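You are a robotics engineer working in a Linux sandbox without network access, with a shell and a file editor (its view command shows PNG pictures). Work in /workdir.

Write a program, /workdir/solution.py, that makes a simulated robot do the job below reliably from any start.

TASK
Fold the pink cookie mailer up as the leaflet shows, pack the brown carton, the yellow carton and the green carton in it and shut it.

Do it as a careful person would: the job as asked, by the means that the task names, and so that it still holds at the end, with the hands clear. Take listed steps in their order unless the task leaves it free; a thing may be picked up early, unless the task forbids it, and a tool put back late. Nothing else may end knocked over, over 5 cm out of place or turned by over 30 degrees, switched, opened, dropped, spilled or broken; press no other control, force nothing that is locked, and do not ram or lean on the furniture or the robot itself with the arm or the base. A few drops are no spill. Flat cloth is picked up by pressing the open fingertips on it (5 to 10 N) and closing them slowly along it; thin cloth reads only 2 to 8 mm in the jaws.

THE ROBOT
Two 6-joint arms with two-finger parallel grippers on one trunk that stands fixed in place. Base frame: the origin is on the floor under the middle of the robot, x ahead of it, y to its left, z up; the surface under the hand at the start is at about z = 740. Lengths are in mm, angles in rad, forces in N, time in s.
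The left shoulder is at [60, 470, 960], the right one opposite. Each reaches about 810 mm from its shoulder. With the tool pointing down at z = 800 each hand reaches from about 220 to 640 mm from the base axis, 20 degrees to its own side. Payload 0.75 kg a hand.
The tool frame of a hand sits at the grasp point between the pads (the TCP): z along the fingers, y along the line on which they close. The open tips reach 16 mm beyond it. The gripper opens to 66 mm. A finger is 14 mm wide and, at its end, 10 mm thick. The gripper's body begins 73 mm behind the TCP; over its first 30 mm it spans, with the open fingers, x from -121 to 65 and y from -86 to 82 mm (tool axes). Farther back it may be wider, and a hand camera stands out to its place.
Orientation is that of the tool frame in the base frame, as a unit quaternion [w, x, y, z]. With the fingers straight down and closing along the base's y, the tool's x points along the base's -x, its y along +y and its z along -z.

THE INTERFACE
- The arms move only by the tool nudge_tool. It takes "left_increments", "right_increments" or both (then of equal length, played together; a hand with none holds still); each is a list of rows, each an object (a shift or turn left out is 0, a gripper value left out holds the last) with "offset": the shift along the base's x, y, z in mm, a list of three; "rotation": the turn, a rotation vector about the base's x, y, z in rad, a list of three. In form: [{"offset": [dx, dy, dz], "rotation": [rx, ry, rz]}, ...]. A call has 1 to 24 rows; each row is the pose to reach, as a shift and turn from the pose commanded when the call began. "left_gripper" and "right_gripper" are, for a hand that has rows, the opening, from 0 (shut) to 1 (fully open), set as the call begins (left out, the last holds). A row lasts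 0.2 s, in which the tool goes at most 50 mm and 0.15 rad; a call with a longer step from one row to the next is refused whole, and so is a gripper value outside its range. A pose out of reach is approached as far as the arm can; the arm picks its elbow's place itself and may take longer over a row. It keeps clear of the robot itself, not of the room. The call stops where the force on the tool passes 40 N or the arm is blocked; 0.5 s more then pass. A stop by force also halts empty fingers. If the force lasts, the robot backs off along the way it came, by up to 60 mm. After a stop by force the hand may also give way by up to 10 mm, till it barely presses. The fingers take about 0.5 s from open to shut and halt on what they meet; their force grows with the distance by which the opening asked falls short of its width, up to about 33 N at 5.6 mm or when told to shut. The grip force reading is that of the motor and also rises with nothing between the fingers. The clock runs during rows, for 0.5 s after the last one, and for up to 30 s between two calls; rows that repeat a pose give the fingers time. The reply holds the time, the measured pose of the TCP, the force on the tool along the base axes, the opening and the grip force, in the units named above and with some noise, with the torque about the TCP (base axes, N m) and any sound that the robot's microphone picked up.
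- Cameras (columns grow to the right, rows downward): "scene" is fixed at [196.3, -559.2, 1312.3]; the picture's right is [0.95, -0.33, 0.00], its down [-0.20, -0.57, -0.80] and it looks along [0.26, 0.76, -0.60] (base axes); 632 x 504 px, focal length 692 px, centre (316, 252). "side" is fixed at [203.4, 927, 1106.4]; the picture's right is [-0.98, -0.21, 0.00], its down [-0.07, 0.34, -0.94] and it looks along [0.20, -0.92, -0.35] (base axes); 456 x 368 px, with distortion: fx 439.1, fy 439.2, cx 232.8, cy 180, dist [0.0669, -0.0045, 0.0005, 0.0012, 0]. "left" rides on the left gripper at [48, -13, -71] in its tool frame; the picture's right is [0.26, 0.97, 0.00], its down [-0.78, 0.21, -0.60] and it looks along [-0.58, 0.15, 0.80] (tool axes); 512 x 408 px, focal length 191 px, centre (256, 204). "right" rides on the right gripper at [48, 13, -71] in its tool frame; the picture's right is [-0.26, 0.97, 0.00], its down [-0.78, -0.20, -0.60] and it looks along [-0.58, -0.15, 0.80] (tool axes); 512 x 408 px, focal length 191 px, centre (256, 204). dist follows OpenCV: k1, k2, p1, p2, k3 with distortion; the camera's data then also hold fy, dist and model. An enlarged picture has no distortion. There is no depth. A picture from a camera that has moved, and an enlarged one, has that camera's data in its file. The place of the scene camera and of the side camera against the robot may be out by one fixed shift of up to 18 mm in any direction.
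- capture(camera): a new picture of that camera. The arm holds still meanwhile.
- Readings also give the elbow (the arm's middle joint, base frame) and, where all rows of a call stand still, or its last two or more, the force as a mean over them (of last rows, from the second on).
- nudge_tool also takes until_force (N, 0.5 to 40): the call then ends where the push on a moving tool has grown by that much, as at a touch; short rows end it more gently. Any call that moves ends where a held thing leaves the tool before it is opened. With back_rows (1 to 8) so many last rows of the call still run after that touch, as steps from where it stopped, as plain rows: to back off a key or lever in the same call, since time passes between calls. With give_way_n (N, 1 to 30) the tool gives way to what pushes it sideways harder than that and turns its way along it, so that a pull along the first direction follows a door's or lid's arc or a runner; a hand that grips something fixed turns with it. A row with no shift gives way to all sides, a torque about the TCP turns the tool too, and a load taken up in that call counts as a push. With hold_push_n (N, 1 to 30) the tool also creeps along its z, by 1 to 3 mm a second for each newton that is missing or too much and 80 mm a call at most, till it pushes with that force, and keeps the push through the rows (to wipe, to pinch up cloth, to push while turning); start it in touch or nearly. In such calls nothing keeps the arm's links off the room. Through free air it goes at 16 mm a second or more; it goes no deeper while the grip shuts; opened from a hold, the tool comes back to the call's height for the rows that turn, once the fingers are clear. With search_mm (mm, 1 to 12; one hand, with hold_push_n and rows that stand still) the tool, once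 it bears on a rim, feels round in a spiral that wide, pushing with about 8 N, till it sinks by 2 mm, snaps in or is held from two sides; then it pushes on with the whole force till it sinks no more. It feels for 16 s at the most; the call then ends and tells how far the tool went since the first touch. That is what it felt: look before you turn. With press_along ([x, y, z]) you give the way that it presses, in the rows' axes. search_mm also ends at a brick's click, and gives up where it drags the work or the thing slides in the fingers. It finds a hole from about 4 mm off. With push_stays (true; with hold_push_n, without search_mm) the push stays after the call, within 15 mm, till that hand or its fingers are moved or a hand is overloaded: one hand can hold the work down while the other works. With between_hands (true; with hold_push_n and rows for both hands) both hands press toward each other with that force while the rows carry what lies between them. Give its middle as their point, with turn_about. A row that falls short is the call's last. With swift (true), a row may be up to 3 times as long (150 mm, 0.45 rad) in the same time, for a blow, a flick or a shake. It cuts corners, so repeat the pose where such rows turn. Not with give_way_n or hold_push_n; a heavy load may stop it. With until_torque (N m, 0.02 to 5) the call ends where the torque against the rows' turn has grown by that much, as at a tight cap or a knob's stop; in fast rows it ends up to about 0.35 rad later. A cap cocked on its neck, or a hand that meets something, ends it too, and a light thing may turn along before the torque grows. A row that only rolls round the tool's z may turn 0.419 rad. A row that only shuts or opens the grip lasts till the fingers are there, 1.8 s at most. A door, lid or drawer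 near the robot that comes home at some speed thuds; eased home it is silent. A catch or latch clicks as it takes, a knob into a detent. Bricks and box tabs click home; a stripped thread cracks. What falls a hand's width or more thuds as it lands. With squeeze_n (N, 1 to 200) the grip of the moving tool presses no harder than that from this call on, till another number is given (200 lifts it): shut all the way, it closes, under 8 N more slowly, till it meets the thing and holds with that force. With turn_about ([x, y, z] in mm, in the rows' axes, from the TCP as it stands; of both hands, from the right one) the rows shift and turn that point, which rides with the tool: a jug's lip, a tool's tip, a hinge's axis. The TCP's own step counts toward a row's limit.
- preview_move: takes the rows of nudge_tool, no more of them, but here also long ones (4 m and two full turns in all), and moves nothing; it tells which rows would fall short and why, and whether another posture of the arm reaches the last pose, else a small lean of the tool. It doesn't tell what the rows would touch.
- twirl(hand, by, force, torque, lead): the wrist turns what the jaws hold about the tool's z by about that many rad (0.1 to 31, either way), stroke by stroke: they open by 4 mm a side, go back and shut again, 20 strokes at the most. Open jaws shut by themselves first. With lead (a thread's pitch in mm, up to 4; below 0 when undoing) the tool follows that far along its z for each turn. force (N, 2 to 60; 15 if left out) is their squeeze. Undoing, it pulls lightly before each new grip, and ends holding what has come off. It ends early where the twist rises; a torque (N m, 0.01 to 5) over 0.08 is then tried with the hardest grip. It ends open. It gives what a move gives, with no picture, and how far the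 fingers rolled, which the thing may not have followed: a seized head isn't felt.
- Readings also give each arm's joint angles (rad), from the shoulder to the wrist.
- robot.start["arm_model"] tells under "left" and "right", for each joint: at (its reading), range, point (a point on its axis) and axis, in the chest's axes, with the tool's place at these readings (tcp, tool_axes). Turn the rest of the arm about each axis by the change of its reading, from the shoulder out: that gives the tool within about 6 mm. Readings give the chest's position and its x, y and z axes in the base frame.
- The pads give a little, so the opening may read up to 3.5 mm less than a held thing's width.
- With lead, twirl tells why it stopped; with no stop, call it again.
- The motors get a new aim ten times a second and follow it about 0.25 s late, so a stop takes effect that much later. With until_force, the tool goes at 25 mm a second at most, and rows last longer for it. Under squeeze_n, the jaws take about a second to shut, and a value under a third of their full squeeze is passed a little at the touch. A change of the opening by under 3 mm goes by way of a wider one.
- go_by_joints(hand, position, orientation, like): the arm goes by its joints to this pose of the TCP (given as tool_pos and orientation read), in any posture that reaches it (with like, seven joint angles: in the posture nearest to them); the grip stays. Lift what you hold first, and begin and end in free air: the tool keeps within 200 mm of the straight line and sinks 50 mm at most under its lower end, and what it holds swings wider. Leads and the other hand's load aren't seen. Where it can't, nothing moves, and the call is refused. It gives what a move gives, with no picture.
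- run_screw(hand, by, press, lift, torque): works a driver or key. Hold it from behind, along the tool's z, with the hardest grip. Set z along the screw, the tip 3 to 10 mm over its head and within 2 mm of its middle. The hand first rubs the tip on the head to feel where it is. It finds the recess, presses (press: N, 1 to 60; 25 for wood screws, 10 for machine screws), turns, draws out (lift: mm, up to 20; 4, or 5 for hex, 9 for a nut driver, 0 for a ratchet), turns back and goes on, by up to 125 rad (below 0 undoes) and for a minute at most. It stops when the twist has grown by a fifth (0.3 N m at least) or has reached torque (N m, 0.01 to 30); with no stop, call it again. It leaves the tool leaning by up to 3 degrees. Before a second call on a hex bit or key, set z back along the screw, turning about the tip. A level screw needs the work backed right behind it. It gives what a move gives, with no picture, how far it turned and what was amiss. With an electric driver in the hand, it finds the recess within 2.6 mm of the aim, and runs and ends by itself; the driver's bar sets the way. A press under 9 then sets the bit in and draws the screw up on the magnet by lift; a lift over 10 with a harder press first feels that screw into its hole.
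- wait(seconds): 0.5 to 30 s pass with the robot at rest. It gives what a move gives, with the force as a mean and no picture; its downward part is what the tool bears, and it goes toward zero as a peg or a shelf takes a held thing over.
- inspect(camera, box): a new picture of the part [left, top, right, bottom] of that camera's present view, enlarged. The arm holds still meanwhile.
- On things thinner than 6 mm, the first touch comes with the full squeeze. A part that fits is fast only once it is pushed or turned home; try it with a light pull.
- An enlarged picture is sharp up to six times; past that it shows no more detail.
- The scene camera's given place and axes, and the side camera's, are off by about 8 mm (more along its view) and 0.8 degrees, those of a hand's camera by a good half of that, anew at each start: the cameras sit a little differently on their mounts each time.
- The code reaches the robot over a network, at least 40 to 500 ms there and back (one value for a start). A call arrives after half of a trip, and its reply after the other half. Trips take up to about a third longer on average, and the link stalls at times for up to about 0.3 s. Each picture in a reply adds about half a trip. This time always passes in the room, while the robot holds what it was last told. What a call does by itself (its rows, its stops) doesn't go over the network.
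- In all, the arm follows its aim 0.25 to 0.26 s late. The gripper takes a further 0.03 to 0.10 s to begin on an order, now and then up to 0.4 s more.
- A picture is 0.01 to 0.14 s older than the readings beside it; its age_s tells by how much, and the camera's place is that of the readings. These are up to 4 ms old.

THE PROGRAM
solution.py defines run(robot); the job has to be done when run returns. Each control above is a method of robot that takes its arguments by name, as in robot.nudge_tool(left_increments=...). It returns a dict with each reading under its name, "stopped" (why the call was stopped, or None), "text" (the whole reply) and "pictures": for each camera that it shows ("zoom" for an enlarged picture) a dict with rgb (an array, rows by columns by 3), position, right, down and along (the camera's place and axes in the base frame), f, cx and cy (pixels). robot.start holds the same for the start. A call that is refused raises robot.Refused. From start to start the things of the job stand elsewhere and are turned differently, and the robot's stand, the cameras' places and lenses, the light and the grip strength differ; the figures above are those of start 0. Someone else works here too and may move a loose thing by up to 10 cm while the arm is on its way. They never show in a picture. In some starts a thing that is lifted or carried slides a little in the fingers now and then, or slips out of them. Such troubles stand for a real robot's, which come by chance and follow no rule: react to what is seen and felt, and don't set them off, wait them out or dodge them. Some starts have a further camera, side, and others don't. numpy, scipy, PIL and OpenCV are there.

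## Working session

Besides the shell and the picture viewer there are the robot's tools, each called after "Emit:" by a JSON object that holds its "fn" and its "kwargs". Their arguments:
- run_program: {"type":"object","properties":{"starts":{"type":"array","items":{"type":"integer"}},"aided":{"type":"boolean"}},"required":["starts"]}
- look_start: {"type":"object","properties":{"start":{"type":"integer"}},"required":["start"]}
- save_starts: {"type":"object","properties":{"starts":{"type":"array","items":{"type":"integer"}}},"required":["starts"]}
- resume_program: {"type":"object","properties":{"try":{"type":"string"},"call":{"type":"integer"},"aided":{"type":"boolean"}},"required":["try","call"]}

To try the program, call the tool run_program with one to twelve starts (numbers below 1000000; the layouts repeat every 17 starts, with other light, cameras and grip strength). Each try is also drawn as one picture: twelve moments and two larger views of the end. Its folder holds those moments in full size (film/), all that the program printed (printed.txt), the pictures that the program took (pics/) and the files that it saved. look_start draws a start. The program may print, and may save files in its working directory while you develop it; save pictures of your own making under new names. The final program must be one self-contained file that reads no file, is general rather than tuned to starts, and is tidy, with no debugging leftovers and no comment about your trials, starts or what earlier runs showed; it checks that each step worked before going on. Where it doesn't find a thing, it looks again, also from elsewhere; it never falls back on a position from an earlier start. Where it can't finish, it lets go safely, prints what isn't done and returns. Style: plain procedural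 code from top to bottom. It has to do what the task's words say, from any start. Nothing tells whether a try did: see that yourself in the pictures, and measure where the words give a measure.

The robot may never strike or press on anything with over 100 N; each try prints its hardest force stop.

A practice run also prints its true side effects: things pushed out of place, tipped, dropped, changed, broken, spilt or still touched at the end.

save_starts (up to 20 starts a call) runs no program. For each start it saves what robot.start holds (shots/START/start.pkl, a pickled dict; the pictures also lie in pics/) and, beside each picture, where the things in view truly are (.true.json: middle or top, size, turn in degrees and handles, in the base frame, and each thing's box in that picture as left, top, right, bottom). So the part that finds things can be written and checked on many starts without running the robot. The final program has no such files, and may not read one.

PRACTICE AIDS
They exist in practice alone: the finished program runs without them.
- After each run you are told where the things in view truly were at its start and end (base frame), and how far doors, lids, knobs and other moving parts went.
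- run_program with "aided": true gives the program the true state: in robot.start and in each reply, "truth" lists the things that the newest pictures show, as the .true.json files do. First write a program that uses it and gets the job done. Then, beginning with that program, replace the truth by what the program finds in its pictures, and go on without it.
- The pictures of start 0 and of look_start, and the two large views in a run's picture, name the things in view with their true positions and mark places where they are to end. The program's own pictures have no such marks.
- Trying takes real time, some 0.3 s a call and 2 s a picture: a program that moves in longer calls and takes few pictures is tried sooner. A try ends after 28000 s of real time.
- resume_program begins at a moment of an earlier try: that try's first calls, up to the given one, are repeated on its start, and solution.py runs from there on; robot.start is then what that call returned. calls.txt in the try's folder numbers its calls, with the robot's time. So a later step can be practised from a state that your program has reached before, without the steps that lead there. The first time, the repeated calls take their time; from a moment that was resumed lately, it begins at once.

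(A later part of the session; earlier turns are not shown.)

```bash
cd /workdir/dev; cat lib3.py; cat mk.sh vt.sh sh.sh chk.py
```

```text
import math, pickle, time
import cv2
import numpy as np
from scipy.optimize import least_squares
from scipy.spatial.transform import Rotation as Rot
np.set_printoptions(precision=1, suppress=True, linewidth=200)
DOWN=np.diag([-1.,1.,-1.]); H2=('left','right'); SIDE={'left':1,'right':-1}; OTHER={'left':'right','right':'left'}
def V(*a): return np.array(a,float)
def rv(v):
    x,y,z=v; a=math.sqrt(x*x+y*y+z*z)+1e-12; K=np.array([[0,-z,y],[z,0,-x],[-y,x,0]])/a
    return np.eye(3)+math.sin(a)*K+(1-math.cos(a))*K@K
def rx(d): return rv([math.radians(d),0,0])
def ry(d): return rv([0,math.radians(d),0])
def rz(d): return rv([0,0,math.radians(d)])
def q2R(q): return Rot.from_quat([q[1],q[2],q[3],q[0]]).as_matrix()
def lg(R): return Rot.from_matrix(R).as_rotvec()
def norm(v): return float(np.linalg.norm(v))
def sin(d): return math.sin(math.radians(d))
def cos(d): return math.cos(math.radians(d))
class G: pass
g=G()
JI=[0,1,3,4,5,6]
FR=V(3.2,8.3,7.3,3.5,4.3,3)*1e-3; SAG=V(0,3.1,2.6,14,9,0)*1e-3
def fk(h,q,jac=False):
    at,axes,points,tcp,T=g.arm[h]
    R=np.eye(3); t=V(0,0,960); ax=[];pt=[]
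    for a,w,o in zip(q-at,axes,points):
        ax.append(R@w); pt.append(R@o+t); Q=rv(w*a); t=t+R@(o-Q@o); R=R@Q
    p=R@tcp+t
    if jac=='weight':
        R=R@T; c=np.array([(pt[1]+pt[2])/2,(pt[2]+pt[3])/2,(pt[3]+pt[4])/2,pt[5],p+R@V(-12,0,-115)]); m=V(.8,.35,.4,.12,.55)*9.81e-3
        return np.array([0]+[(ax[j][0]*(c[j-1:,1]-pt[j][1])-ax[j][1]*(c[j-1:,0]-pt[j][0]))@m[j-1:] for j in range(1,6)])
    if jac: return p,R@T,np.vstack([np.cross(ax,p-np.array(pt)).T,np.array(ax).T])
    return p,R@T
def ik(h,p,R,q):
    q=np.array(q,float)
    for _ in range(40):
        a,T,J=fk(h,q,True); e=np.r_[p-a,200*lg(R@T.T)]; J[3:]*=200
        if norm(e)<.02: break
        d=np.linalg.solve(J.T@J+np.eye(6)*10,J.T@e); q+=d*min(1,.4/np.abs(d).max())
    return q
def tfk(h,q,k=None):
    k=g.k[h] if k is None else k; p,R=fk(h,q+k[:6]); return p+k[12:15],R
def tik(h,p,R,q): k=g.k[h]; return ik(h,p-k[12:15],R,q+k[:6])-k[:6]
def read(h): return np.array(g.r[h+'_tool_pos'],float),q2R(g.r[h+'_orientation'])
def jq(h): return np.array(g.r[h+'_joint angles'])[JI]
def meas(h): return tfk(h,jq(h))
def force(h): return np.array(g.r[h+'_contact_force'])
def cam_axes(c): return np.array([c['right'],c['down'],c['along']])
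def init(robot):
    g.robot=robot; g.T={}; g.n=0
    upd(robot.start); g.arm={}; g.range={}; g.mount={}
    g.cams={k:{a:b for a,b in v.items() if a!='rgb'}|{'shape':v['rgb'].shape} for k,v in robot.start['pictures'].items()}
    for h in H2:
        m=robot.start['arm_model'][h]; ax=np.array(m['axis'])[JI]; U,_,W=np.linalg.svd(np.array(m['tool_axes']).T)
        g.arm[h]=(np.array(m['at'])[JI],ax/np.linalg.norm(ax,axis=1)[:,None],np.array(m['point'])[JI],np.array(m['tcp']),U@W)
        g.range[h]=np.array(m['range'])[JI]; p,R=read(h); c=g.cams[h]; g.mount[h]=(R.T@(c['position']-p),cam_axes(c)@R)
    g.k={h:np.zeros(15) for h in H2}
    g.cmd={h:read(h) for h in H2}; g.aim=dict(g.cmd); g.q={h:jq(h) for h in H2}
    g.log=[]; g.off={h:V(0,0,1) for h in H2}; g.f={h:NOF for h in H2}; g.bend={h:np.zeros(6) for h in H2}; g.s={h:np.zeros(6) for h in H2}; g.w={h:66. for h in H2}
def save(tag):
    d={k:v for k,v in g.__dict__.items() if k not in('robot','r','ang_path')}
    pickle.dump(d,open('state_%s.pkl'%tag,'wb')); print('SAVED',tag,'call',g.n,'t',g.r['t'])
def load(robot,path):
    g.robot=robot; g.off={h:V(0,0,1) for h in H2}; g.f={h:NOF for h in H2}; g.bend={h:np.zeros(6) for h in H2}; g.__dict__.update(pickle.load(open(path,'rb'))); g.log=[]; upd(robot.start)
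def call(name,**kw):
    r=getattr(g.robot,name)(**kw); g.n+=1; return upd(r)
def upd(r):
    if 'left_tool_pos' in r: g.r=r
    for x in r.get('truth') or []: g.T[x['name'].replace('pink cookie mailer ','')]=x|{'n':g.n}
    return r
def tip(h,side=0):
    p,R=meas(h); return p+R@V(0,side*g.r[h+'_grip_width']/2,14)
def tob(P): return (P-g.B[0])@g.B[1]
def tow(P): return np.asarray(P,float)@g.B[1].T+g.B[0]
def show(h,tag='',side=0):
    p,R=meas(h); cp,cR=g.aim[h]
    print(g.n,tag,h[0],'tip',tob(tip(h,side)),'err',g.B[1].T@(p-cp),'F',g.B[1].T@force(h),'w',g.r[h+'_grip_width'],g.r[h+'_grasp_force'],(g.r['stopped'] or '')[:90])
def short(k): return ''.join(w[0] for w in k.split()) if k!='lid' else k
def angles(tag=''):
    m=g.T['pink cookie mailer']
    print(g.n,tag,'ANG',' '.join('%s=%.0f%s'%(short(k),v['now'],'' if v['n']>=g.n-1 else '?') for k,v in sorted(g.T.items()) if 'now' in v and abs(v['now'])>2.5 and (not hasattr(g,'only') or any(w in k for w in g.only))),m['centre'],m['yaw']+90,m['tilt'])
def frame():
    m=g.T['pink cookie mailer']; d=getattr(g,'dB',(V(0,0,0),0)); g.B=(V(*m['centre'][:2],740)+d[0],rz(m['yaw']+90+d[1]))
def slack(h,q):
    """how far the command lies ahead of the joints: by weight, and either way by friction"""
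    tau=fk(h,q,'weight'); return SAG*tau,FR+V(0,1.6e-3*abs(tau[1]),0,0,0,0)
def sync(h,goal):
    q=solve(h,*goal); p,R=fk(h,q+slack(h,q)[0]); x,y,z,w=Rot.from_matrix(R).as_quat()
    call('go_by_joints',hand=h,position=p.tolist(),orientation=[w,x,y,z],like=np.insert(q,2,0).tolist())
    g.cmd[h]=(p,R); g.aim[h]=goal; g.q[h]=jq(h); g.s[h]=np.clip((q-jq(h))/slack(h,q)[1],-1,1)
GIVE=V(8,3.5,3.5,8,6.5,15)*1e-6
NOF=np.zeros(3)
def full(w): return w if len(w)==3 else (*w,NOF)
def rows(ps,grip=None,free=True,again=False,**kw):
    """ps: hand -> list of (true place, axes, force to exert)."""
    n=max(len(v) for v in ps.values()); C={}; speed={}; moved={}
    for h,v in ps.items():
        C[h]=[]; q=g.q[h]; s=g.s[h]; run=np.zeros(6); v=[full(w) for w in v]; bent=q+g.bend[h]
        for p,R,f in v+[v[-1]]*(n-len(v)):
            q=tik(h,p+g.off[h],R,q); J=fk(h,q,True)[2]; g.bend[h]=GIVE*(J.T@np.r_[f,np.cross(R[:,2]*14,f)])
            dq=q+g.bend[h]-bent; bent=bent+dq; s=np.clip(s+dq/.0015,-1,1); a,d=slack(h,q)
            C[h].append(fk(h,bent+a+d*s)); run=np.where(run*dq>=0,run+dq,dq)
        g.q[h]=q; g.s[h]=s; g.aim[h]=v[-1][:2]; g.f[h]=v[-1][2]; speed[h]=np.abs(dq).max(); moved[h]=abs(run)>.002
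    D={h:[] for h in C}
    for i in range(n):
        a={h:(C[h][i-1] if i else g.cmd[h],C[h][i]) for h in C}; m=max(len(line(*a[h],48,.145)) for h in C)
        for h in C: D[h]+=line(*a[h],n=m)
    C=D
    for i in range(0,len(C[h]),24):
        a={}
        for h,v in C.items():
            v=v[i:i+24]; p0,R0=g.cmd[h]
            a[h+'_increments']=[{'offset':(p-p0).tolist(),'rotation':lg(R@R0.T).tolist()} for p,R,_ in v]
            if grip and h in grip: a[h+'_gripper']=grip[h]/66; g.w[h]=grip[h]
            g.cmd[h]=v[-1][:2]
        r=call('nudge_tool',**a,**kw)
        x=extra(r)
        if x: print('   >',x[:300])
        if r['stopped'] and 'left the tool' in r['stopped'] and not again:
            for h in H2: g.cmd[h]=read(h)
            return rows({h:[v[-1]]*2 for h,v in ps.items()}|{h:[(*g.aim[h],g.f[h])] for h in H2 if h not in ps},grip,False,True,**kw)
        if r['stopped']:
            for h in H2: g.cmd[h]=read(h); g.aim[h]=meas(h); g.q[h]=jq(h); g.s[h]=np.zeros(6); g.bend[h]=np.zeros(6); g.f[h]=NOF
            if 'until_force' not in kw and not getattr(g,'tolerate',0): raise SystemError(r['stopped'])
            return r
    for h in ps:
        fr=(free is True or bool(free and h in free)) and not g.f[h].any()
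        g.log.append((g.n,h,fr,g.q[h],jq(h),g.s[h],speed[h],moved[h],g.off[h].copy(),np.r_[force(h),g.r[h+'_wrist_torque']]))
        if fr and speed[h]<.02 and moved[h][:3].any(): g.off[h]=np.clip(g.off[h]+.5*np.clip(g.aim[h][0]-meas(h)[0],-4,4),-12,12)
    return r
def line(a,b,step=30,turn=.11,n=None):
    a,b=full(a),full(b); w=lg(b[1]@a[1].T); n=n or max(1,math.ceil((norm(b[0]-a[0])+norm(b[2]-a[2])*.7)/step),math.ceil(norm(w)/turn))
    return [(a[0]+(b[0]-a[0])*k/n,rv(w*k/n)@a[1],a[2]+(b[2]-a[2])*k/n) for k in range(1,n+1)]
def path(h,wps,step=30):
    out=[];a=(*g.aim[h],g.f[h])
    for b in wps: out+=line(a,b,step); a=b
    return out
def P(h,t,R,side=0,w=None):
    """TCP pose that puts a fingertip at t (box frame), R in the box frame"""
    R=g.B[1]@R; w=g.w[h] if w is None else w
    return tow(t)-R@V(0,side*w/2,14),R
def go(h,wps,step=30,grip=None,**kw):
    if isinstance(wps,tuple): wps=[wps]
    return rows({h:path(h,wps,step)},None if grip is None else {h:grip},**kw)
def go2(l,r,step=30,grip=None,**kw):
    if isinstance(l,tuple): l=[l]
    if isinstance(r,tuple): r=[r]
    return rows({'left':path('left',l,step),'right':path('right',r,step)},grip,**kw)
def settle(h,tol=1.,n=3):
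    for _ in range(n):
        if norm(meas(h)[0]-g.aim[h][0])<tol: break
        g.off[h]=g.off[h]+.7*(g.aim[h][0]-meas(h)[0]); rows({h:[g.aim[h]]},free=False)
def proj(c,P):
    d=np.asarray(P,float)-c['position']; z=d@c['along']
    return np.stack([c['cx']+c['f']*(d@c['right'])/z,c['cy']+c['f']*(d@c['down'])/z],-1)
def zoom(cam,t,mm=100):
    X=tow(t); c=g.cams[cam]
    if cam in H2: c=hand_cam(cam,jq(cam),c,g.k[cam])
    q=proj(c,X); s=mm*c['f']/((X-c['position'])@c['along']); H,W=c['shape'][:2]
    b=[max(0,q[0]-s),max(0,q[1]-s*.8),min(W,q[0]+s),min(H,q[1]+s*.8)]
    return call('inspect',camera=cam,box=[int(x) for x in b])
def look(tag='',t=(0,0,30),mm=200,cam='scene'):
    zoom(cam,t,mm); angles(tag)
def cap(cam): return call('capture',camera=cam)
def run(robot):
    try: main(robot); pickle.dump((g.arm,g.log),open('log.pkl','wb'))
    except SystemError as e:
        print('ABORT',e); [show(h) for h in H2]; look('abort')
def extra(r): return ' | '.join(l for l in r['text'].split('\n') if l and not l.startswith(('t:','left_','right_','chest','left joints','right joints','stops so')))
def resync(h):
    q=jq(h); g.q[h]=q; g.aim[h]=meas(h); a,f=slack(h,q); g.cmd[h]=fk(h,q+a+f*g.s[h])
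def hand_cam(h,q,c,k):
    """the hand camera's true place for joint readings q under the corrections k"""
    p,R=tfk(h,q,k); m,A=g.mount[h]; A=A@rv(k[9:12]).T@R.T
    return dict(c,position=p+R@(m+k[6:9]),right=A[0],down=A[1],along=A[2])
def solve(h,p,R,f=None):
    """joint readings for a true pose, wrist unflipped, inside the ranges; None if there are none"""
    rg=g.range[h]; d=p-V(60,SIDE[h]*470,0); a=math.atan2(d[1],d[0])
    for q in (g.q[h],tik(h,p,DOWN,g.q[h]*V(1,1,1,0,0,0)+V(0,0,0,0,1.3,g.q[h][0]))):
        q=tik(h,p,R,q)
        if q[4]<0: q=tik(h,p,R,q*V(1,1,1,1,-1,1)+V(0,0,0,math.pi,0,math.pi))
        q=(q+math.pi)%(2*math.pi)-math.pi
        if norm(tfk(h,q)[0]-p)<.2 and (q>rg[:,0]+.08).all() and (q<rg[:,1]-.08).all() and q[2]>.25 and q[4]>0: return q
def jpath(h,goal,q0=None):
    q0=g.q[h] if q0 is None else q0; q=solve(h,*goal)
    if q is None: raise SystemError('out of reach %s %s'%(h,goal[0]))
    n=max(1,math.ceil(np.abs((q-q0)*V(1.6,1.6,1.3,1,1,1)).max()/.12))
    return [tfk(h,q0+(q-q0)*k/n) for k in range(1,n+1)]
def goj(h,goal,grip=None): return rows({h:jpath(h,goal)},None if grip is None else {h:grip})
#!/bin/bash
cd /workdir/dev; cat "$@" > /workdir/solution.py; python3 chk.py
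#!/bin/bash
cd /workdir/dev; ./mk.sh lib3.py model.py vis1.py cal2.py coll.py ex.py st.py st2.py st3.py st4.py st5.py $EXTRA e.py; python3 mock.py 2>&1 | grep -E 'VET|REACH|mock|Err|line' | sed -E "s/ [lr]:(tip|finger)-(${1:-inner|outer|top|front|fear|bear})[LR]? -?[0-9]+@[0-9/]+//g" | grep -E ':|REACH|mock|line'
#!/bin/bash
# sheet of the pictures of the newest (or given) run: sh.sh cols width [run] [pattern]
cd /workdir; d=${3:-$(ls -d runs/*/ | tail -1)}; python3 dev/sheet.py v/a.png ${1:-4} ${2:-400} $(ls $d/pics/*${4:-}*.png | grep -v '/000_' | tail -${5:-24})
import dis,builtins,types,sys
src=open('/workdir/solution.py').read(); code=compile(src,'solution.py','exec'); ns={}; exec(code,ns)
def walk(c):
    for i in dis.get_instructions(c):
        if i.opname=='LOAD_GLOBAL' and i.argval not in ns and not hasattr(builtins,i.argval): print('UNDEFINED',i.argval,'in',c.co_name)
    for k in c.co_consts:
        if isinstance(k,types.CodeType): walk(k)
walk(code)
```

```bash
cd /workdir/dev; cat coll.py mock.py e.py; ls /workdir/runs | tail -30; cat /workdir/shots/12/pics/000_scene.true.json | head -c 2500
```

```text
def hand_boxes(h,w):
    B=[]
    for s in (1,-1):
        for z0,z1,x0,x1,t in ((0,14,-9,8,9.7),(-15,0,-15,11,13),(-32,-15,-22,15,19),(-57,-32,-30,27,27),(-73,-57,-22,20,27)):
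            B.append(('tip' if z1==14 else 'finger',(x0,min(s*w/2,s*(w/2+t)),z0),(x1,max(s*w/2,s*(w/2+t)),z1)))
    y=-13*SIDE[h]
    return B+[('rail',(-24,-82,-97),(20,82,-73)),('plate',(-42,-82,-101),(32,82,-95)),('cam',(20,y-13,-93),(65,y+13,-68)),('d405',(-121,-23,-138),(-68,23,-93)),('mount',(-70,-20,-136),(-40,20,-112)),('body',(-44,-24,-132),(16,24,-86)),('wrist',(-32,-32,-235),(32,32,-130))]
def box_points(lo,hi,step=9):
    ax=[np.linspace(a,b,max(2,math.ceil((b-a)/step)+1)) for a,b in zip(lo,hi)]; X=np.stack(np.meshgrid(*ax),-1).reshape(-1,3)
    return X[((X==lo)|(X==hi)).sum(1)>=2]
_HP={}
def hand_points(h,w):
    k=(h,round(w))
    if k not in _HP:
        B=hand_boxes(h,w); X=[box_points(np.array(b[1],float),np.array(b[2],float)) for b in B]; _HP[k]=(np.vstack(X),np.concatenate([[b[0]]*len(x) for b,x in zip(B,X)]))
    return _HP[k]
def to_boxes(X,B):
    lo=np.array([b[1] for b in B]); hi=np.array([b[2] for b in B]); d=np.maximum(lo-X[:,None],X[:,None]-hi)
    return np.linalg.norm(np.maximum(d,0),axis=2)+np.minimum(d.max(2),0)
_PP={}
for n_,p_ in PANELS.items():
    poly_=np.array(p_[3],np.float32); lo_,hi_=poly_.min(0),poly_.max(0)
    pts_=[(u,v) for u in np.arange(lo_[0]+3,hi_[0],6) for v in np.arange(lo_[1]+3,hi_[1],6) if cv2.pointPolygonTest(poly_,(float(u),float(v)),False)>0]
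    pts_+=[tuple(x) for a,b in zip(poly_,np.roll(poly_,-1,0)) for x in np.linspace(a,b,max(2,int(norm(a-b)/4)))]
    _PP[n_]=np.c_[np.array(pts_),np.full(len(pts_),1.2)]
def clearance(pose,w,ang,only=None):
    """pose: hand -> (p,R). Returns {pair: distance}"""
    out={}; F=panel_frames(ang); W={}
    for h in pose:
        X,N=hand_points(h,w[h]); W[h]=X@pose[h][1].T+pose[h][0]
    for h in pose:
        if only and h not in only: continue
        X,N=hand_points(h,w[h]); p,R=pose[h]; B=hand_boxes(h,w[h]); o=OTHER[h]; m=N!='tip'
        i=W[h][m][:,2].argmin()
        if N[m][i]!='finger' or W[h][m][i,2]<741: out[h[0]+':'+N[m][i]+'-table']=W[h][m][i,2]-742.5
        d=to_boxes(W[h],[('',(-200,-560,775),(187,560,848))])[:,0]; out[h[0]+':'+N[d.argmin()]+'-stand']=d.min()
        d=(getattr(g,'leaf',600)+(W[h][:,2]-740)*.25-W[h][:,0]); out[h[0]+':'+N[d.argmin()]+'-leaflet']=d.min()
        if o in pose:
            for a,b in ((h,o),(o,h)):
                Bb=hand_boxes(b,w[b]); d=to_boxes((W[a]-pose[b][0])@pose[b][1],Bb); i,j=np.unravel_index(d.argmin(),d.shape); nm={a:hand_points(a,w[a])[1][i],b:Bb[j][0]}
                k='l:%s-r:%s'%(nm['left'],nm['right']); out[k]=min(out.get(k,99),d.min())
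        for n,X in _PP.items():
            d=to_boxes((tow(X@F[n][0].T+F[n][1])-p)@R,B).min(0)-1.2
            for j in np.where(d<6)[0]:
                if abs(F[n][0][2,2])>.999 and F[n][1][2]<1 and B[j][0] in('tip','finger'): continue
                k=h[0]+':'+B[j][0]+'-'+n; out[k]=min(out.get(k,99),d[j])
    return out
def vet(ps):
    n=max(len(v) for v in ps.values()); worst={}; ang=getattr(g,'ang',{}); A=getattr(g,'ang_path',None); g.ang_path=None
    for i in sorted(set(np.linspace(0,n-1,min(n,14)).round().astype(int))):
        pose={h:(ps[h][min(i,len(ps[h])-1)][:2] if h in ps else g.aim[h]) for h in H2}
        for k,d in clearance(pose,g.w,ang|(A((i+1)/n) if A else {}),ps).items():
            if d<(12 if '-r:' in k or 'stand' in k or 'leaflet' in k else 6 if 'table' in k else 3) and d<worst.get(k,(99,))[0]: worst[k]=(d,i)
    if A: g.ang=ang|A(1)
    if worst: print('   VET',g.n,getattr(g,'what',''),' '.join('%s %.0f@%d/%d'%(k,d,i,n) for k,(d,i) in worst.items()))
    for h,v in ps.items():
        q=g.q[h]; rg=g.range[h]
        for i,w in enumerate(v):
            q2=tik(h,w[0],w[1],q)
            if norm(tfk(h,q2)[0]-w[0])>.5 or (q2<rg[:,0]+.05).any() or (q2>rg[:,1]-.05).any() or q2[2]<.2 or np.abs(q2-q).max()>.35 or q2[4]<.4: print('   REACH',g.n,getattr(g,'what',''),h,i,n,np.round(q2,2).tolist()); break
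            q=q2
_rows=rows
def rows(ps,grip=None,*a,**kw):
    if grip: g.w.update(grip)
    if getattr(g,'mock',0): vet(ps)
    return _rows(ps,grip,*a,**kw)
"""Runs solution.py on an ideal kinematic robot: only for vetting paths."""
import sys,pickle,numpy as np
ns={}; exec(compile(open('/workdir/solution.py').read(),'solution.py','exec'),ns); g=ns['g']; g.mock=1
from scipy.spatial.transform import Rotation as Rot
class R:
    Refused=Exception
    def __init__(s): s.start=pickle.load(open('/workdir/shots/12/start.pkl','rb')); s.t=0
    def reply(s):
        r=dict(s.start); r['text']=''; r['t']=s.t
        for h in ns['H2']:
            q=ns['tik'](h,*g.aim[h],g.q[h]); p,M=ns['fk'](h,q); x,y,z,w=Rot.from_matrix(M).as_quat()
            r[h+'_tool_pos']=p; r[h+'_orientation']=[w,x,y,z]; r[h+'_joint angles']=np.insert(q,2,0); r[h+'_grip_width']=g.w[h]
        return r
    def nudge_tool(s,**k): s.t+=.9+.2*len(k.get('left_increments') or k['right_increments']); return s.reply()
    def inspect(s,**k): s.t+=.4; return s.reply()
    capture=wait=go_by_joints=inspect
import os; os.chdir('/tmp'); r=R()
ld=ns['load']
def load(robot,path): ld(robot,path); g.mock=1; ns['upd'](robot.reply())
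ns['load']=load; ns['show']=ns['angles']=lambda *a,**k:None
ns['main'](r); print('mock time %.0f s, calls %d'%(r.t,g.n))
def main(robot):
    load(robot,'/workdir/runs/099_start12/state_low.pkl'); g.leaf=600; refind(); need(g.T['lid']['now']>20,'replay')
    tuck_in('left'); need(g.T['lid']['now']>60 and g.T['tuck flap']['now']>80,'in'); press_lid('left')
072_start12
073_start12
074_start12
075_start12
076_start12
077_start12
078_start12
079_start12
080_start12
081_start12
082_start12
083_start12
084_start12
085_start12
086_start12
087_start12
088_start12
089_start12
090_start12
091_start12
092_start12
093_start12
094_start12
095_start12
096_start12
097_start12
098_start12
099_start12
100_start12
101_start12
{"time_s": 0.0, "things": [{"name": "pink cookie mailer", "centre": [359.0, 110.0, 741.0], "size": [186.0, 103.0, 3.0], "yaw": -81.0, "tilt": 0, "foot_top_z": [740.0, 743.0], "box": [299, 272, 401, 370]}, {"name": "brown carton", "centre": [499.0, -126.0, 754.0], "size": [40.0, 72.0, 28.0], "yaw": -180.0, "tilt": 0, "foot_top_z": [740.0, 768.0], "box": [323, 190, 359, 227]}, {"name": "pink cookie mailer inside", "top": [363.0, 111.0, 743.0], "size": [142.0, 76.0], "yaw": -81.0}, {"name": "yellow carton", "centre": [381.0, -163.0, 754.0], "size": [40.0, 72.0, 28.0], "yaw": 39.0, "tilt": 0, "foot_top_z": [740.0, 768.0], "box": [391, 198, 424, 234]}, {"name": "green carton", "centre": [273.0, -218.0, 754.0], "size": [40.0, 72.0, 28.0], "yaw": 24.0, "tilt": 0, "foot_top_z": [740.0, 768.0], "box": [459, 199, 488, 235]}, {"name": "orange star disc", "centre": [368.0, -436.0, 760.0], "size": [48.0, 48.0, 5.0], "yaw": -90.0, "tilt": 0, "foot_top_z": [758.0, 763.0], "box": [449, 144, 472, 157]}, {"name": "blue clover disc", "centre": [448.0, -436.0, 760.0], "size": [48.0, 48.0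, 5.0], "yaw": -90.0, "tilt": 0, "foot_top_z": [758.0, 763.0]}, {"name": "pink cookie mailer right inner wall", "centre": [386.0, -74.0, 741.0], "handles": [[390.0, -94.0, 741.0]], "moves": "turns", "axis": [-0.99, -0.15, 0.0], "pivot": [382.0, -46.0, 741.0], "now": -0.0, "shut_open": [90.0, 0.0], "box": [354, 232, 414, 261]}, {"name": "wooden disc rest", "centre": [368.0, -436.0, 749.0], "size": [60.0, 230.0, 18.0], "yaw": -90.0, "tilt": 0, "foot_top_z": [740.0, 758.0], "box": [405, 140, 513, 178]}, {"name": "yellow flower disc", "centre": [288.0, -436.0, 760.0], "size": [48.0, 48.0, 5.0], "yaw": -90.0, "tilt": 0, "foot_top_z": [758.0, 763.0], "box": [486, 153, 507, 166]}, {"name": "pink cookie mailer right wall top", "centre": [382.0, -43.0, 741.0], "moves": "turns", "axis": [-0.99, -0.15, 0.0], "pivot": [381.0, -39.0, 741.0], "now": -0.0, "shut_open": [90.0, 0.0], "box": [352, 249, 408, 264]}, {"name": "pink cookie mailer front wall", "centre": [279.0, 99.0, 741.0], "moves": "turns", "axis": [-0.15, 0.99, 0.0], "pivot": [308.0, 103.0, 741.0], "now": 0.0, "shut_open": [90.0, 0.0], "box": [369, 287, 436, 381]}, {"name": "red press knob", "centre": [543.0, -436.0, 754.0], "size": [36.0, 36.0, 28.0], "yaw": -90.0, "tilt": 0, "foot_top_z": [740.0, 768.0], "box": [377, 127, 394, 143]}, {"name": "pink cookie mailer left front ear", "centre": [264.0, 210.0, 741.0], "handles": [[265.0, 227.0, 741.0]
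```

```bash
cd /workdir/runs; for r in 076 077 078 079 080 081 082 083 084 085 086 087 088 089 090 091 092 093 094 095 096 097 098 099; do echo "== $r"; awk '/^def main/{f=1} f' ${r}_start12/solution.py | cut -c1-420; done
```

```text
== 076
def main(robot):
    load(robot,'/workdir/runs/075_start12/state_ears2.pkl'); g.leaf=600
    see('start'); need(g.T['front wall']['now']>80 and g.T['back wall']['now']>60,'replay')
    pinch_front2('right'); seat('right'); carry('right',lambda:grasped('right'),375,20,0); see('carried'); save('carried')
    side_wall2('left'); save('sideL')
== 077
def main(robot):
    load(robot,'/workdir/runs/076_start12/state_carried.pkl'); g.leaf=600
    side_wall2('left'); save('sideL')
== 078
def main(robot):
    load(robot,'/workdir/runs/077_start12/state_rolledL.pkl'); g.leaf=600
    side_click('left'); save('sideL')
== 079
def main(robot):
    load(robot,'/workdir/runs/076_start12/state_carried.pkl'); g.leaf=600
    side_wall2('left'); side_click('left'); save('sideL')
== 080
def main(robot):
    load(robot,'/workdir/runs/076_start12/state_carried.pkl'); g.leaf=600
    side_wall2('left'); side_click('left'); save('sideL')
== 081
def main(robot):
    load(robot,'/workdir/runs/076_start12/state_carried.pkl'); g.leaf=600
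    side_wall2('left'); go('left',TS('left',78,18,0,0,-12,0),grip=40,step=4,free=False)
    unpinch('right'); away('right'); refind(); save('caged'); corner('right',wall_now('back wall',68)); save('corner')
    side_click('left'); save('sideL')
== 082
def main(robot):
    load(robot,'/workdir/runs/081_start12/state_corner.pkl'); g.leaf=600; see('start')
    side_click('left'); save('sideL')
== 083
def main(robot):
    load(robot,'/workdir/runs/081_start12/state_corner.pkl'); g.leaf=600; see('start')
    for w,f in ((92,8),(98,8)):
        go('right',cornered('right',w,0,f),step=4,free=False); see('upright'); show('right'); print(np.degrees(lg(meas('right')[1]@g.aim['right'][1].T)))
    side_click('left'); save('sideL')
== 084
def main(robot):
    load(robot,'/workdir/runs/081_start12/state_corner.pkl'); g.leaf=600
    go('right',cornered('right',93,0,6),step=4,free=False); see('upright'); show('right')
    side_click('left'); go('left',TS('left',89,100,0,0,-12,-10))
    go('right',[cornered('right',88)],grip=66,squeeze_n=200,free=False); go('right',cornered('right',86,70),step=12); refind(); save('sideL')
== 085
def main(robot):
    load(robot,'/workdir/runs/081_start12/state_corner.pkl'); g.leaf=600
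    go('right',cornered('right',93,0,6),step=4,free=False); see('upright'); show('right')
    side_click('left'); go('left',TS('left',89,100,0,0,-12,-10))
    go('right',[cornered('right',88)],grip=66,squeeze_n=200,free=False); go('right',cornered('right',86,70),step=12); refind(); save('sideL')
== 086
def main(robot):
    load(robot,'/workdir/runs/085_start12/state_sideL.pkl'); g.leaf=600; see('start'); frame(); need(g.T['left wall top']['now']>75,'replay')
    top_press('left'); away('left'); g.pv=40; g.pl=27; g.pz=35; pinch_front2('left'); seat('left'); carry('left',lambda:grasped('left'),375,20,0); see('carried'); save('carried')
    side_wall2('right',93,15,-12); side_click('right'); top_press('right'); away('right'); unpinch('left'); away('left'); refind(); save('sideR')
== 087
def main(robot):
    load(robot,'/workdir/runs/086_start12/state_carried.pkl'); g.leaf=600
    side_wall2('right',93,15,-12); side_click('right'); need(g.T['right wall top']['now']>75,'latch'); top_press('right'); away('right'); unpinch('left'); away('left'); refind(); save('sideR')
== 088
def main(robot):
    load(robot,'/workdir/runs/087_start12/state_sideR.pkl'); g.leaf=600; see('start'); frame(); need(g.T['right wall top']['now']>75,'replay'); g.ang.update(back=86,fearL=90,fearR=90,bearL=90,bearR=90,topL=90,topR=90,innerL=90,innerR=90)
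    hold_side('right'); refind(); save('held'); tuck('left'); refind(); save('tuck'); tuck2('left'); refind(); save('tuck2'); wing('left'); save('wingL')
== 089
def main(robot):
    load(robot,'/workdir/runs/086_start12/state_carried.pkl'); g.leaf=600; A=globals()['angles']; S=globals()['show']; globals()['angles']=globals()['show']=lambda *a,**k:None
    side_wall2('right',93,15,-12); side_click('right'); need(g.T['right wall top']['now']>73,'latch'); top_press('right'); away('right'); unpinch('left'); away('left'); globals().update(angles=A,show=S); refind(); save('sideR')
    need(g.T['right wall top']['now']>75,'replay'); g.ang.update(back=86,fearL=90,fearR=90,bearL=90,bearR=90,topL=90,topR=90,innerL=90,innerR=90)
    g.only=('lid','tuck','back wall'); hold_side('right'); refind(); save('held'); tuck('left'); refind(); save('tuck'); tuck2('left'); refind(); save('tuck2'); wing('left'); save('wingL')
== 090
def main(robot):
    load(robot,'/workdir/runs/089_start12/state_wingL.pkl'); g.leaf=600; see('start'); need(g.T['left lid wing']['now']>80,'replay'); g.ang.update(tuck=104,wingL=90,lid=0,back=84)
    free_side('right'); away('right'); refind(); hold_side('left'); refind(); wing('right'); free_side('left'); away('left'); refind(); save('wingR'); shut('right')
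== 091
def main(robot):
    load(robot,'/workdir/runs/090_start12/state_wingR.pkl'); g.leaf=600; g.only=('lid','tuck','back wall','front wall'); see('start'); frame(); need(g.T['right lid wing']['now']>80,'replay'); g.ang.update(tuck=104,wingL=90,wingR=90,lid=0,back=84)
    shut('right')
== 092
def main(robot):
    load(robot,'/workdir/runs/090_start12/state_wingR.pkl'); g.leaf=600; g.only=('lid','tuck','back wall','front wall'); see('start'); frame(); need(g.T['right lid wing']['now']>80,'replay'); g.ang.update(tuck=104,wingL=90,wingR=90,lid=0,back=84)
    shut('right')
== 093
def main(robot):
    load(robot,'/workdir/runs/090_start12/state_wingR.pkl'); g.leaf=600; g.only=('lid','tuck','back wall','front wall'); see('start'); frame(); need(g.T['right lid wing']['now']>80,'replay'); g.ang.update(tuck=104,wingL=90,wingR=90,lid=0,back=84)
    tuck3('right'); refind(); save('tuck3'); shut('right')
== 094
def main(robot):
    load(robot,'/workdir/runs/090_start12/state_wingR.pkl'); g.leaf=600; g.only=('lid','tuck','back wall','front wall'); see('start'); frame(); need(g.T['right lid wing']['now']>80,'replay'); g.ang.update(tuck=104,wingL=90,wingR=90,lid=0,back=84)
    shut2('right')
== 095
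def main(robot):
    load(robot,'/workdir/runs/090_start12/state_wingR.pkl'); g.leaf=600; g.only=('lid','tuck','back wall','front wall'); refind(); need(g.T['right lid wing']['now']>80,'replay'); g.ang.update(front=90,tuck=104,wingL=90,wingR=90,lid=0,back=84)
    shut2('right')
== 096
def main(robot):
    load(robot,'/workdir/runs/089_start12/state_sideR.pkl'); g.leaf=600; refind(); need(g.T['right wall top']['now']>75,'replay'); g.only=('lid','tuck','back wall','front wall')
    g.ang.update(front=90,back=86,fearL=90,fearR=90,bearL=90,bearR=90,topL=90,topR=90,innerL=90,innerR=90,outerL=90,outerR=90)
    goj('left',(V(350,380,950),ori('left',0,0,0))); pack(); save('packed')
    hold_side('right'); refind(); tuck('left',100,.5); g.ang['tuck']=58; refind(); wing('left',14,.5)
    free_side('right'); away('right'); refind(); hold_side('left'); refind(); wing('right',14,.5); free_side('left'); away('left'); refind(); save('wingR'); shut3('right')
== 097
def main(robot):
    load(robot,'/workdir/runs/096_start12/state_wingR.pkl'); g.leaf=600; refind(); need(g.T['right lid wing']['now']>80,'replay'); shut3('right')
== 098
def main(robot):
    load(robot,'/workdir/runs/089_start12/state_sideR.pkl'); g.leaf=600; refind(); need(g.T['right wall top']['now']>75,'replay'); g.only=('lid','tuck','back wall','front wall')
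    g.ang.update(front=90,back=86,fearL=90,fearR=90,bearL=90,bearR=90,topL=90,topR=90,innerL=90,innerR=90,outerL=90,outerR=90); A=globals()['angles']; S=globals()['show']; globals()['angles']=globals()['show']=lambda *a,**k:None
    hold_side('right'); refind(); tuck('left',100,.5); g.ang['tuck']=58; refind(); wing('left',14,.5)
    free_side('right'); away('right'); refind(); hold_side('left'); refind(); wing('right',14,.5); free_side('left'); away('left'); globals().update(angles=A,show=S); refind(); save('wingR'); shut3('right')
== 099
def main(robot):
    load(robot,'/workdir/runs/089_start12/state_sideR.pkl'); g.leaf=600; refind(); need(g.T['right wall top']['now']>75,'replay'); g.only=('lid','tuck','back wall','front wall')
    g.ang.update(front=90,back=86,fearL=90,fearR=90,bearL=90,bearR=90,topL=90,topR=90,innerL=90,innerR=90,outerL=90,outerR=90); A=globals()['angles']; S=globals()['show']; globals()['angles']=globals()['show']=lambda *a,**k:None
    hold_side('right'); refind(); tuck('left',100,.5); g.ang['tuck']=58; refind(); wing('left',9,.5)
    free_side('right'); away('right'); refind(); hold_side('left'); refind(); wing('right',9,.5); free_side('left'); away('left'); globals().update(angles=A,show=S); refind(); save('wingR'); lid_down('right'); save('low'); tuck_in('left'); press_lid('left')
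```

```bash
cd /workdir/runs; for r in 071 072 073 074 075; do echo "== $r"; awk '/^def main/{f=1} f' ${r}_start12/solution.py | cut -c1-420; done; echo; grep -v '^   >' 089_start12/printed.txt | head -30 | cut -c1-220; echo; cut -c1-200 087_start12/printed.txt | head -60
```

```text
== 071
def main(robot):
    load(robot,'/workdir/runs/031_start12/state_cal.pkl'); g.leaf=583; g.ang={}; g.off={h:V(0,0,1) for h in H2}
    slide(311,170,23); refind(); save('slid')
    front_up2(); save('front'); g.leaf=560
    back_up2(); unpinch('right'); refind(); save('back')
    hold('left',V(0,175,0),ori('left',0,20,-150),22); front_over('right'); unhold('left',70); refind(); save('over')
    pinch_front2('right'); ear('left',1); ear('left',-1); save('ears')
== 072
def main(robot):
    load(robot,'/workdir/runs/031_start12/state_cal.pkl'); g.leaf=583; g.ang={}; g.off={h:V(0,0,1) for h in H2}
    slide(311,170,23); refind(); save('slid')
    front_up2(); save('front'); g.leaf=560
    back_up2(); unpinch('right'); refind(); save('back')
    hold('left',V(0,175,0),ori('left',0,20,-150),22); front_over('right'); unhold('left',70); refind(); save('over')
    pinch_front2('right'); ear('left',1); ear('left',-1); save('ears')
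== 073
def main(robot):
    load(robot,'/workdir/runs/072_start12/state_slid.pkl'); g.leaf=583
    front_up2(); save('front'); g.leaf=560
    back_up2(); unpinch('right',1); g.ang['front']=60; refind(); save('back')
    hold('left',V(0,125,0),ori('left',0,15,-150),22); front_over('right'); unhold('left',70); refind(); save('over')
    pinch_front2('right'); ear('left',1,68); ear('left',-1); unpinch('right'); away('right'); refind(); save('ears1')
    pinch_front2('left'); ear('right',1,68); ear('right',-1); unpinch('left'); away('left'); refind(); save('ears2')
== 074
def main(robot):
    load(robot,'/workdir/runs/072_start12/state_slid.pkl'); g.leaf=583
    front_up2(); save('front'); g.leaf=560
    back_up2(); unpinch('right',1); g.ang['front']=60; refind(); save('back')
    hold('left',V(0,125,0),ori('left',0,12,-160),22); front_over('right'); unhold('left',70); refind(); save('over')
    pinch_front2('right'); ear('left',1,68); ear('left',-1); unpinch('right'); away('right'); refind(); save('ears1')
    pinch_front2('left'); ear('right',1,68); ear('right',-1); unpinch('left'); away('left'); refind(); save('ears2')
== 075
def main(robot):
    load(robot,'/workdir/runs/072_start12/state_slid.pkl'); g.leaf=583
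    front_up2(); save('front'); g.leaf=560
    back_up2(); unpinch('right',1); g.ang['front']=60; refind(); save('back')
    hold('left',V(0,125,0),ori('left',0,12,-160),18); front_over('right'); unhold('left',70); refind(); save('over')
    pinch_front2('right'); ear('left',1,68); ear('left',-1); unpinch('right'); away('right'); refind(); save('ears1')
    pinch_front2('left'); ear('right',1,68); ear('right',-1); unpinch('left'); away('left'); refind(); save('ears2')

SAVED rolledR call 268 t 641.8
297  ANG bw=86? fw=90? lbe=89? lfe=89 liw=85 low=90 lwt=95 rbe=89 rfe=89 riw=88 row=90 rwt=92 [371.0, 23.0, 741.0] 0.0 0
SAVED sideR call 297 t 678.1
304 held r tip [-26.  -91.1  35.6] err [-2.1 -1.6 -2.4] F [-4.1 -4.3  6.4] w 8.6 33.3 
305  ANG bw=86 [371.0, 22.0, 742.0] 1.0 0
SAVED held call 305 t 688.2
310 pinched l tip [ 65.3  56.2 189.5] err [-0.3  0.2  0.1] F [-0.9  1.2  2.2] w 1.9 32.9 
312 tuck 60 ANG bw=84 lid=-5 tf=58 [373.0, 22.0, 742.0] 0.0 0
312  l tip [ 52.8  54.5 177.5] err [-2.2 -1.4  0.3] F [-1.2  1.2  3.3] w 2.2 32.3 
314 tuck 100 ANG bw=84? lid=-10 tf=99 [374.0, 21.0, 742.0] 0.0 0
314  l tip [ 54.2  53.9 157.6] err [-2.9 -2.  -0.2] F [-6.2  5.2  3.7] w 2.2 33.2 
316 tuck 120 ANG bw=84? lid=-12 tf=119 [374.0, 21.0, 741.0] 0.0 0
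316  l tip [ 58.9  53.6 145.9] err [-3.3 -2.3 -0.9] F [-6.2  4.   4.1] w 2.2 33.2 
321 tuck free ANG bw=84 tf=69? [375.0, 21.0, 742.0] 0.0 0
322  ANG bw=84 tf=69? [375.0, 21.0, 742.0] 0.0 0
SAVED tuck call 322 t 717.5
326 (30, 48, 106) ANG bw=84 lid=3 tf=82 [375.0, 21.0, 741.0] 0.0 0
328 (29, 48, 85) ANG bw=84? lid=5 tf=120 [375.0, 21.0, 741.0] 0.0 0
330 (22, 48, 68) ANG bw=84? tf=148 [375.0, 21.0, 741.0] 0.0 0
332 squeezed ANG bw=84? tf=172 [375.0, 21.0, 741.0] 0.0 0
332  l tip [ 62.6  46.2 132.6] err [-0.9 -1.7  7.4] F [-7.7  5.1  9.8] w 6.7 21.8 
336 tuck free ANG bw=84 tf=106? [375.0, 21.0, 742.0] 0.0 0
337  ANG bw=84 tf=106? [375.0, 21.0, 742.0] 0.0 0
SAVED tuck2 call 337 t 747.8
340 behind ANG bw=84 tf=104? [375.0, 21.0, 742.0] 0.0 0
342 (10, 112) ANG bw=87 llw=8 tf=104? [374.0, 22.0, 743.0] 1.0 1
344 (25, 103) ANG bw=87? llw=25 tf=104? [373.0, 22.0, 743.0] 1.0 1
346 (33, 90) ANG bw=87? llw=70 tf=104? [374.0, 21.0, 743.0] 0.0 1
348 (32, 74) ANG bw=87? llw=115 lid=3 tf=104? [375.0, 21.0, 743.0] 0.0 1
350 (23, 56) ANG bw=87? llw=140 lid=-3 tf=104 [376.0, 21.0, 743.0] -1.0 1

256 tilted ANG bw=90 fw=90 lbe=89? lfe=89? liw=84 low=90 lwt=95 rbe=72 rfe=79 [370.0, 31.0, 765.0] 1.0 15
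259 down ANG bw=86 fw=89 lbe=89? lfe=89? liw=84 low=90 lwt=95 rbe=74 rfe=80 riw=11 row=25 rwt=12 [372.0, 26.0, 742.0] 1.0 0
262 swept ANG bw=86? fw=90 lbe=89 lfe=89? liw=84 low=90 lwt=95 rbe=90 rfe=90 riw=11 row=90 rwt=17 [371.0, 25.0, 741.0] 0.0 0
264 open ANG bw=86? fw=90 lbe=89 lfe=89? liw=84 low=90 lwt=95 rbe=89 rfe=89 riw=7 row=86 rwt=39 [371.0, 25.0, 741.0] 0.0 0
266 roll ANG bw=86? fw=90 lbe=89 lfe=89? liw=84 low=90 lwt=95 rbe=90 rfe=90 riw=9 row=90 rwt=86 [371.0, 25.0, 741.0] 0.0 0
268 down ANG bw=85 fw=90 lbe=89 lfe=89? liw=84 low=90 lwt=95 rbe=90 rfe=90 riw=43 row=90 rwt=97 [371.0, 25.0, 741.0] 0.0 0
268  r tip [ -2.8 -73.9  17.7] err [-2.2  0.  -0.3] F [-2.3 -2.9  2.2] w 52.3 0.6 
SAVED rolledR call 268 t 641.9
270 36 (80, 20) ANG bw=85 fw=90 lbe=89 lfe=89? liw=84 low=90 lwt=95 rbe=89 rfe=89 riw=53 row=90 rwt=97 [371.0, 24.0, 741.0] 0.0 0
270  r tip [ -2.  -79.2  18. ] err [-2.   0.8 -2. ] F [ 2.3  7.3 -2. ] w 36.1 1.1 
   > stopped in row 2 (right hand): the held thing left the tool; the commanded pose is now the measured one
273 22 (85, 23) ANG bw=86 fw=90 lbe=89 lfe=89? liw=85 low=90 lwt=95 rbe=89 rfe=89 riw=84 row=89 rwt=76 [371.0, 25.0, 742.0] 1.0 0
273  r tip [  1.2 -84.4  27.2] err [1.1 0.4 4.2] F [ 1.1  1.8 -0.6] w 22.2 1.2 
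275 0 (89, 26) ANG bw=86 fw=90 lbe=89 lfe=89? liw=85 low=90 lwt=94 rbe=90 rfe=90 riw=111 row=90 rwt=69 [374.0, 26.0, 742.0] 1.0 0
275  r tip [  5.  -88.1  29.2] err [4.9 0.8 3.2] F [ 3.4  4.3 -5.5] w 8.5 32.7 
278 0 (89, 26, 17) ANG bw=86 fw=90 lbe=89 lfe=89? liw=85 low=90 lwt=94 rbe=90 rfe=90 riw=110 row=90 rwt=70 [373.0, 26.0, 742.0] 1.0 0
278  r tip [  3.4 -89.5  27.6] err [ 3.3 -0.6  1.6] F [ 5.1  6.4 13.8] w 9.0 16.9 
280 0 (89, 26, 17) ANG bw=86 fw=90 lbe=89? lfe=89? liw=85 low=90 lwt=94 rbe=90 rfe=90 riw=109 row=90 rwt=72 [372.0, 25.0, 742.0] 1.0 0
280  r tip [  3.1 -89.8  27.4] err [ 3.1 -0.9  1.3] F [ 5.7  5.1 11.7] w 9.2 13.2 
282 0 (89, 26, 17) ANG bw=86 fw=90 lbe=89? lfe=89? liw=85 low=90 lwt=94 rbe=90 rfe=90 riw=105 row=90 rwt=75 [372.0, 25.0, 742.0] 1.0 0
282  r tip [  2.  -90.   27.1] err [ 2.  -1.1  1.1] F [ 2.9  2.3 10.1] w 9.3 10.5 
284 let go ANG bw=86 fw=90 lbe=89? lfe=89? liw=85 low=90 lwt=94 rbe=89 rfe=90 riw=103 row=90 rwt=76 [372.0, 25.0, 742.0] 1.0 0
   > heard: click
289 top 12 ANG bw=86? fw=90 lbe=89? lfe=89? liw=85 low=90 lwt=94 rbe=89 rfe=89 riw=98 row=90 rwt=81 [371.0, 24.0, 742.0] 0.0 0
289  r tip [ -3.5 -87.9  63.2] err [-0.6 -0.   1.2] F [2.7 2.3 7.5] w 0.0 24.8 
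291 top 22 ANG bw=86? fw=90 lbe=89? lfe=89? liw=85 low=90 lwt=94 rbe=89 rfe=89 riw=88 row=89 rwt=91 [371.0, 24.0, 742.0] 0.0 0
291  r tip [ -3.8 -88.3  62. ] err [-0.9 -0.5 -0. ] F [ 6.8 11.5 16.6] w 0.0 24.9 
297  ANG bw=86? fw=90? lbe=89? lfe=89? liw=85 low=90 lwt=94 rbe=89 rfe=89 riw=87 row=90 rwt=92 [371.0, 23.0, 741.0] 0.0 0
SAVED sideR call 297 t 676.3
```

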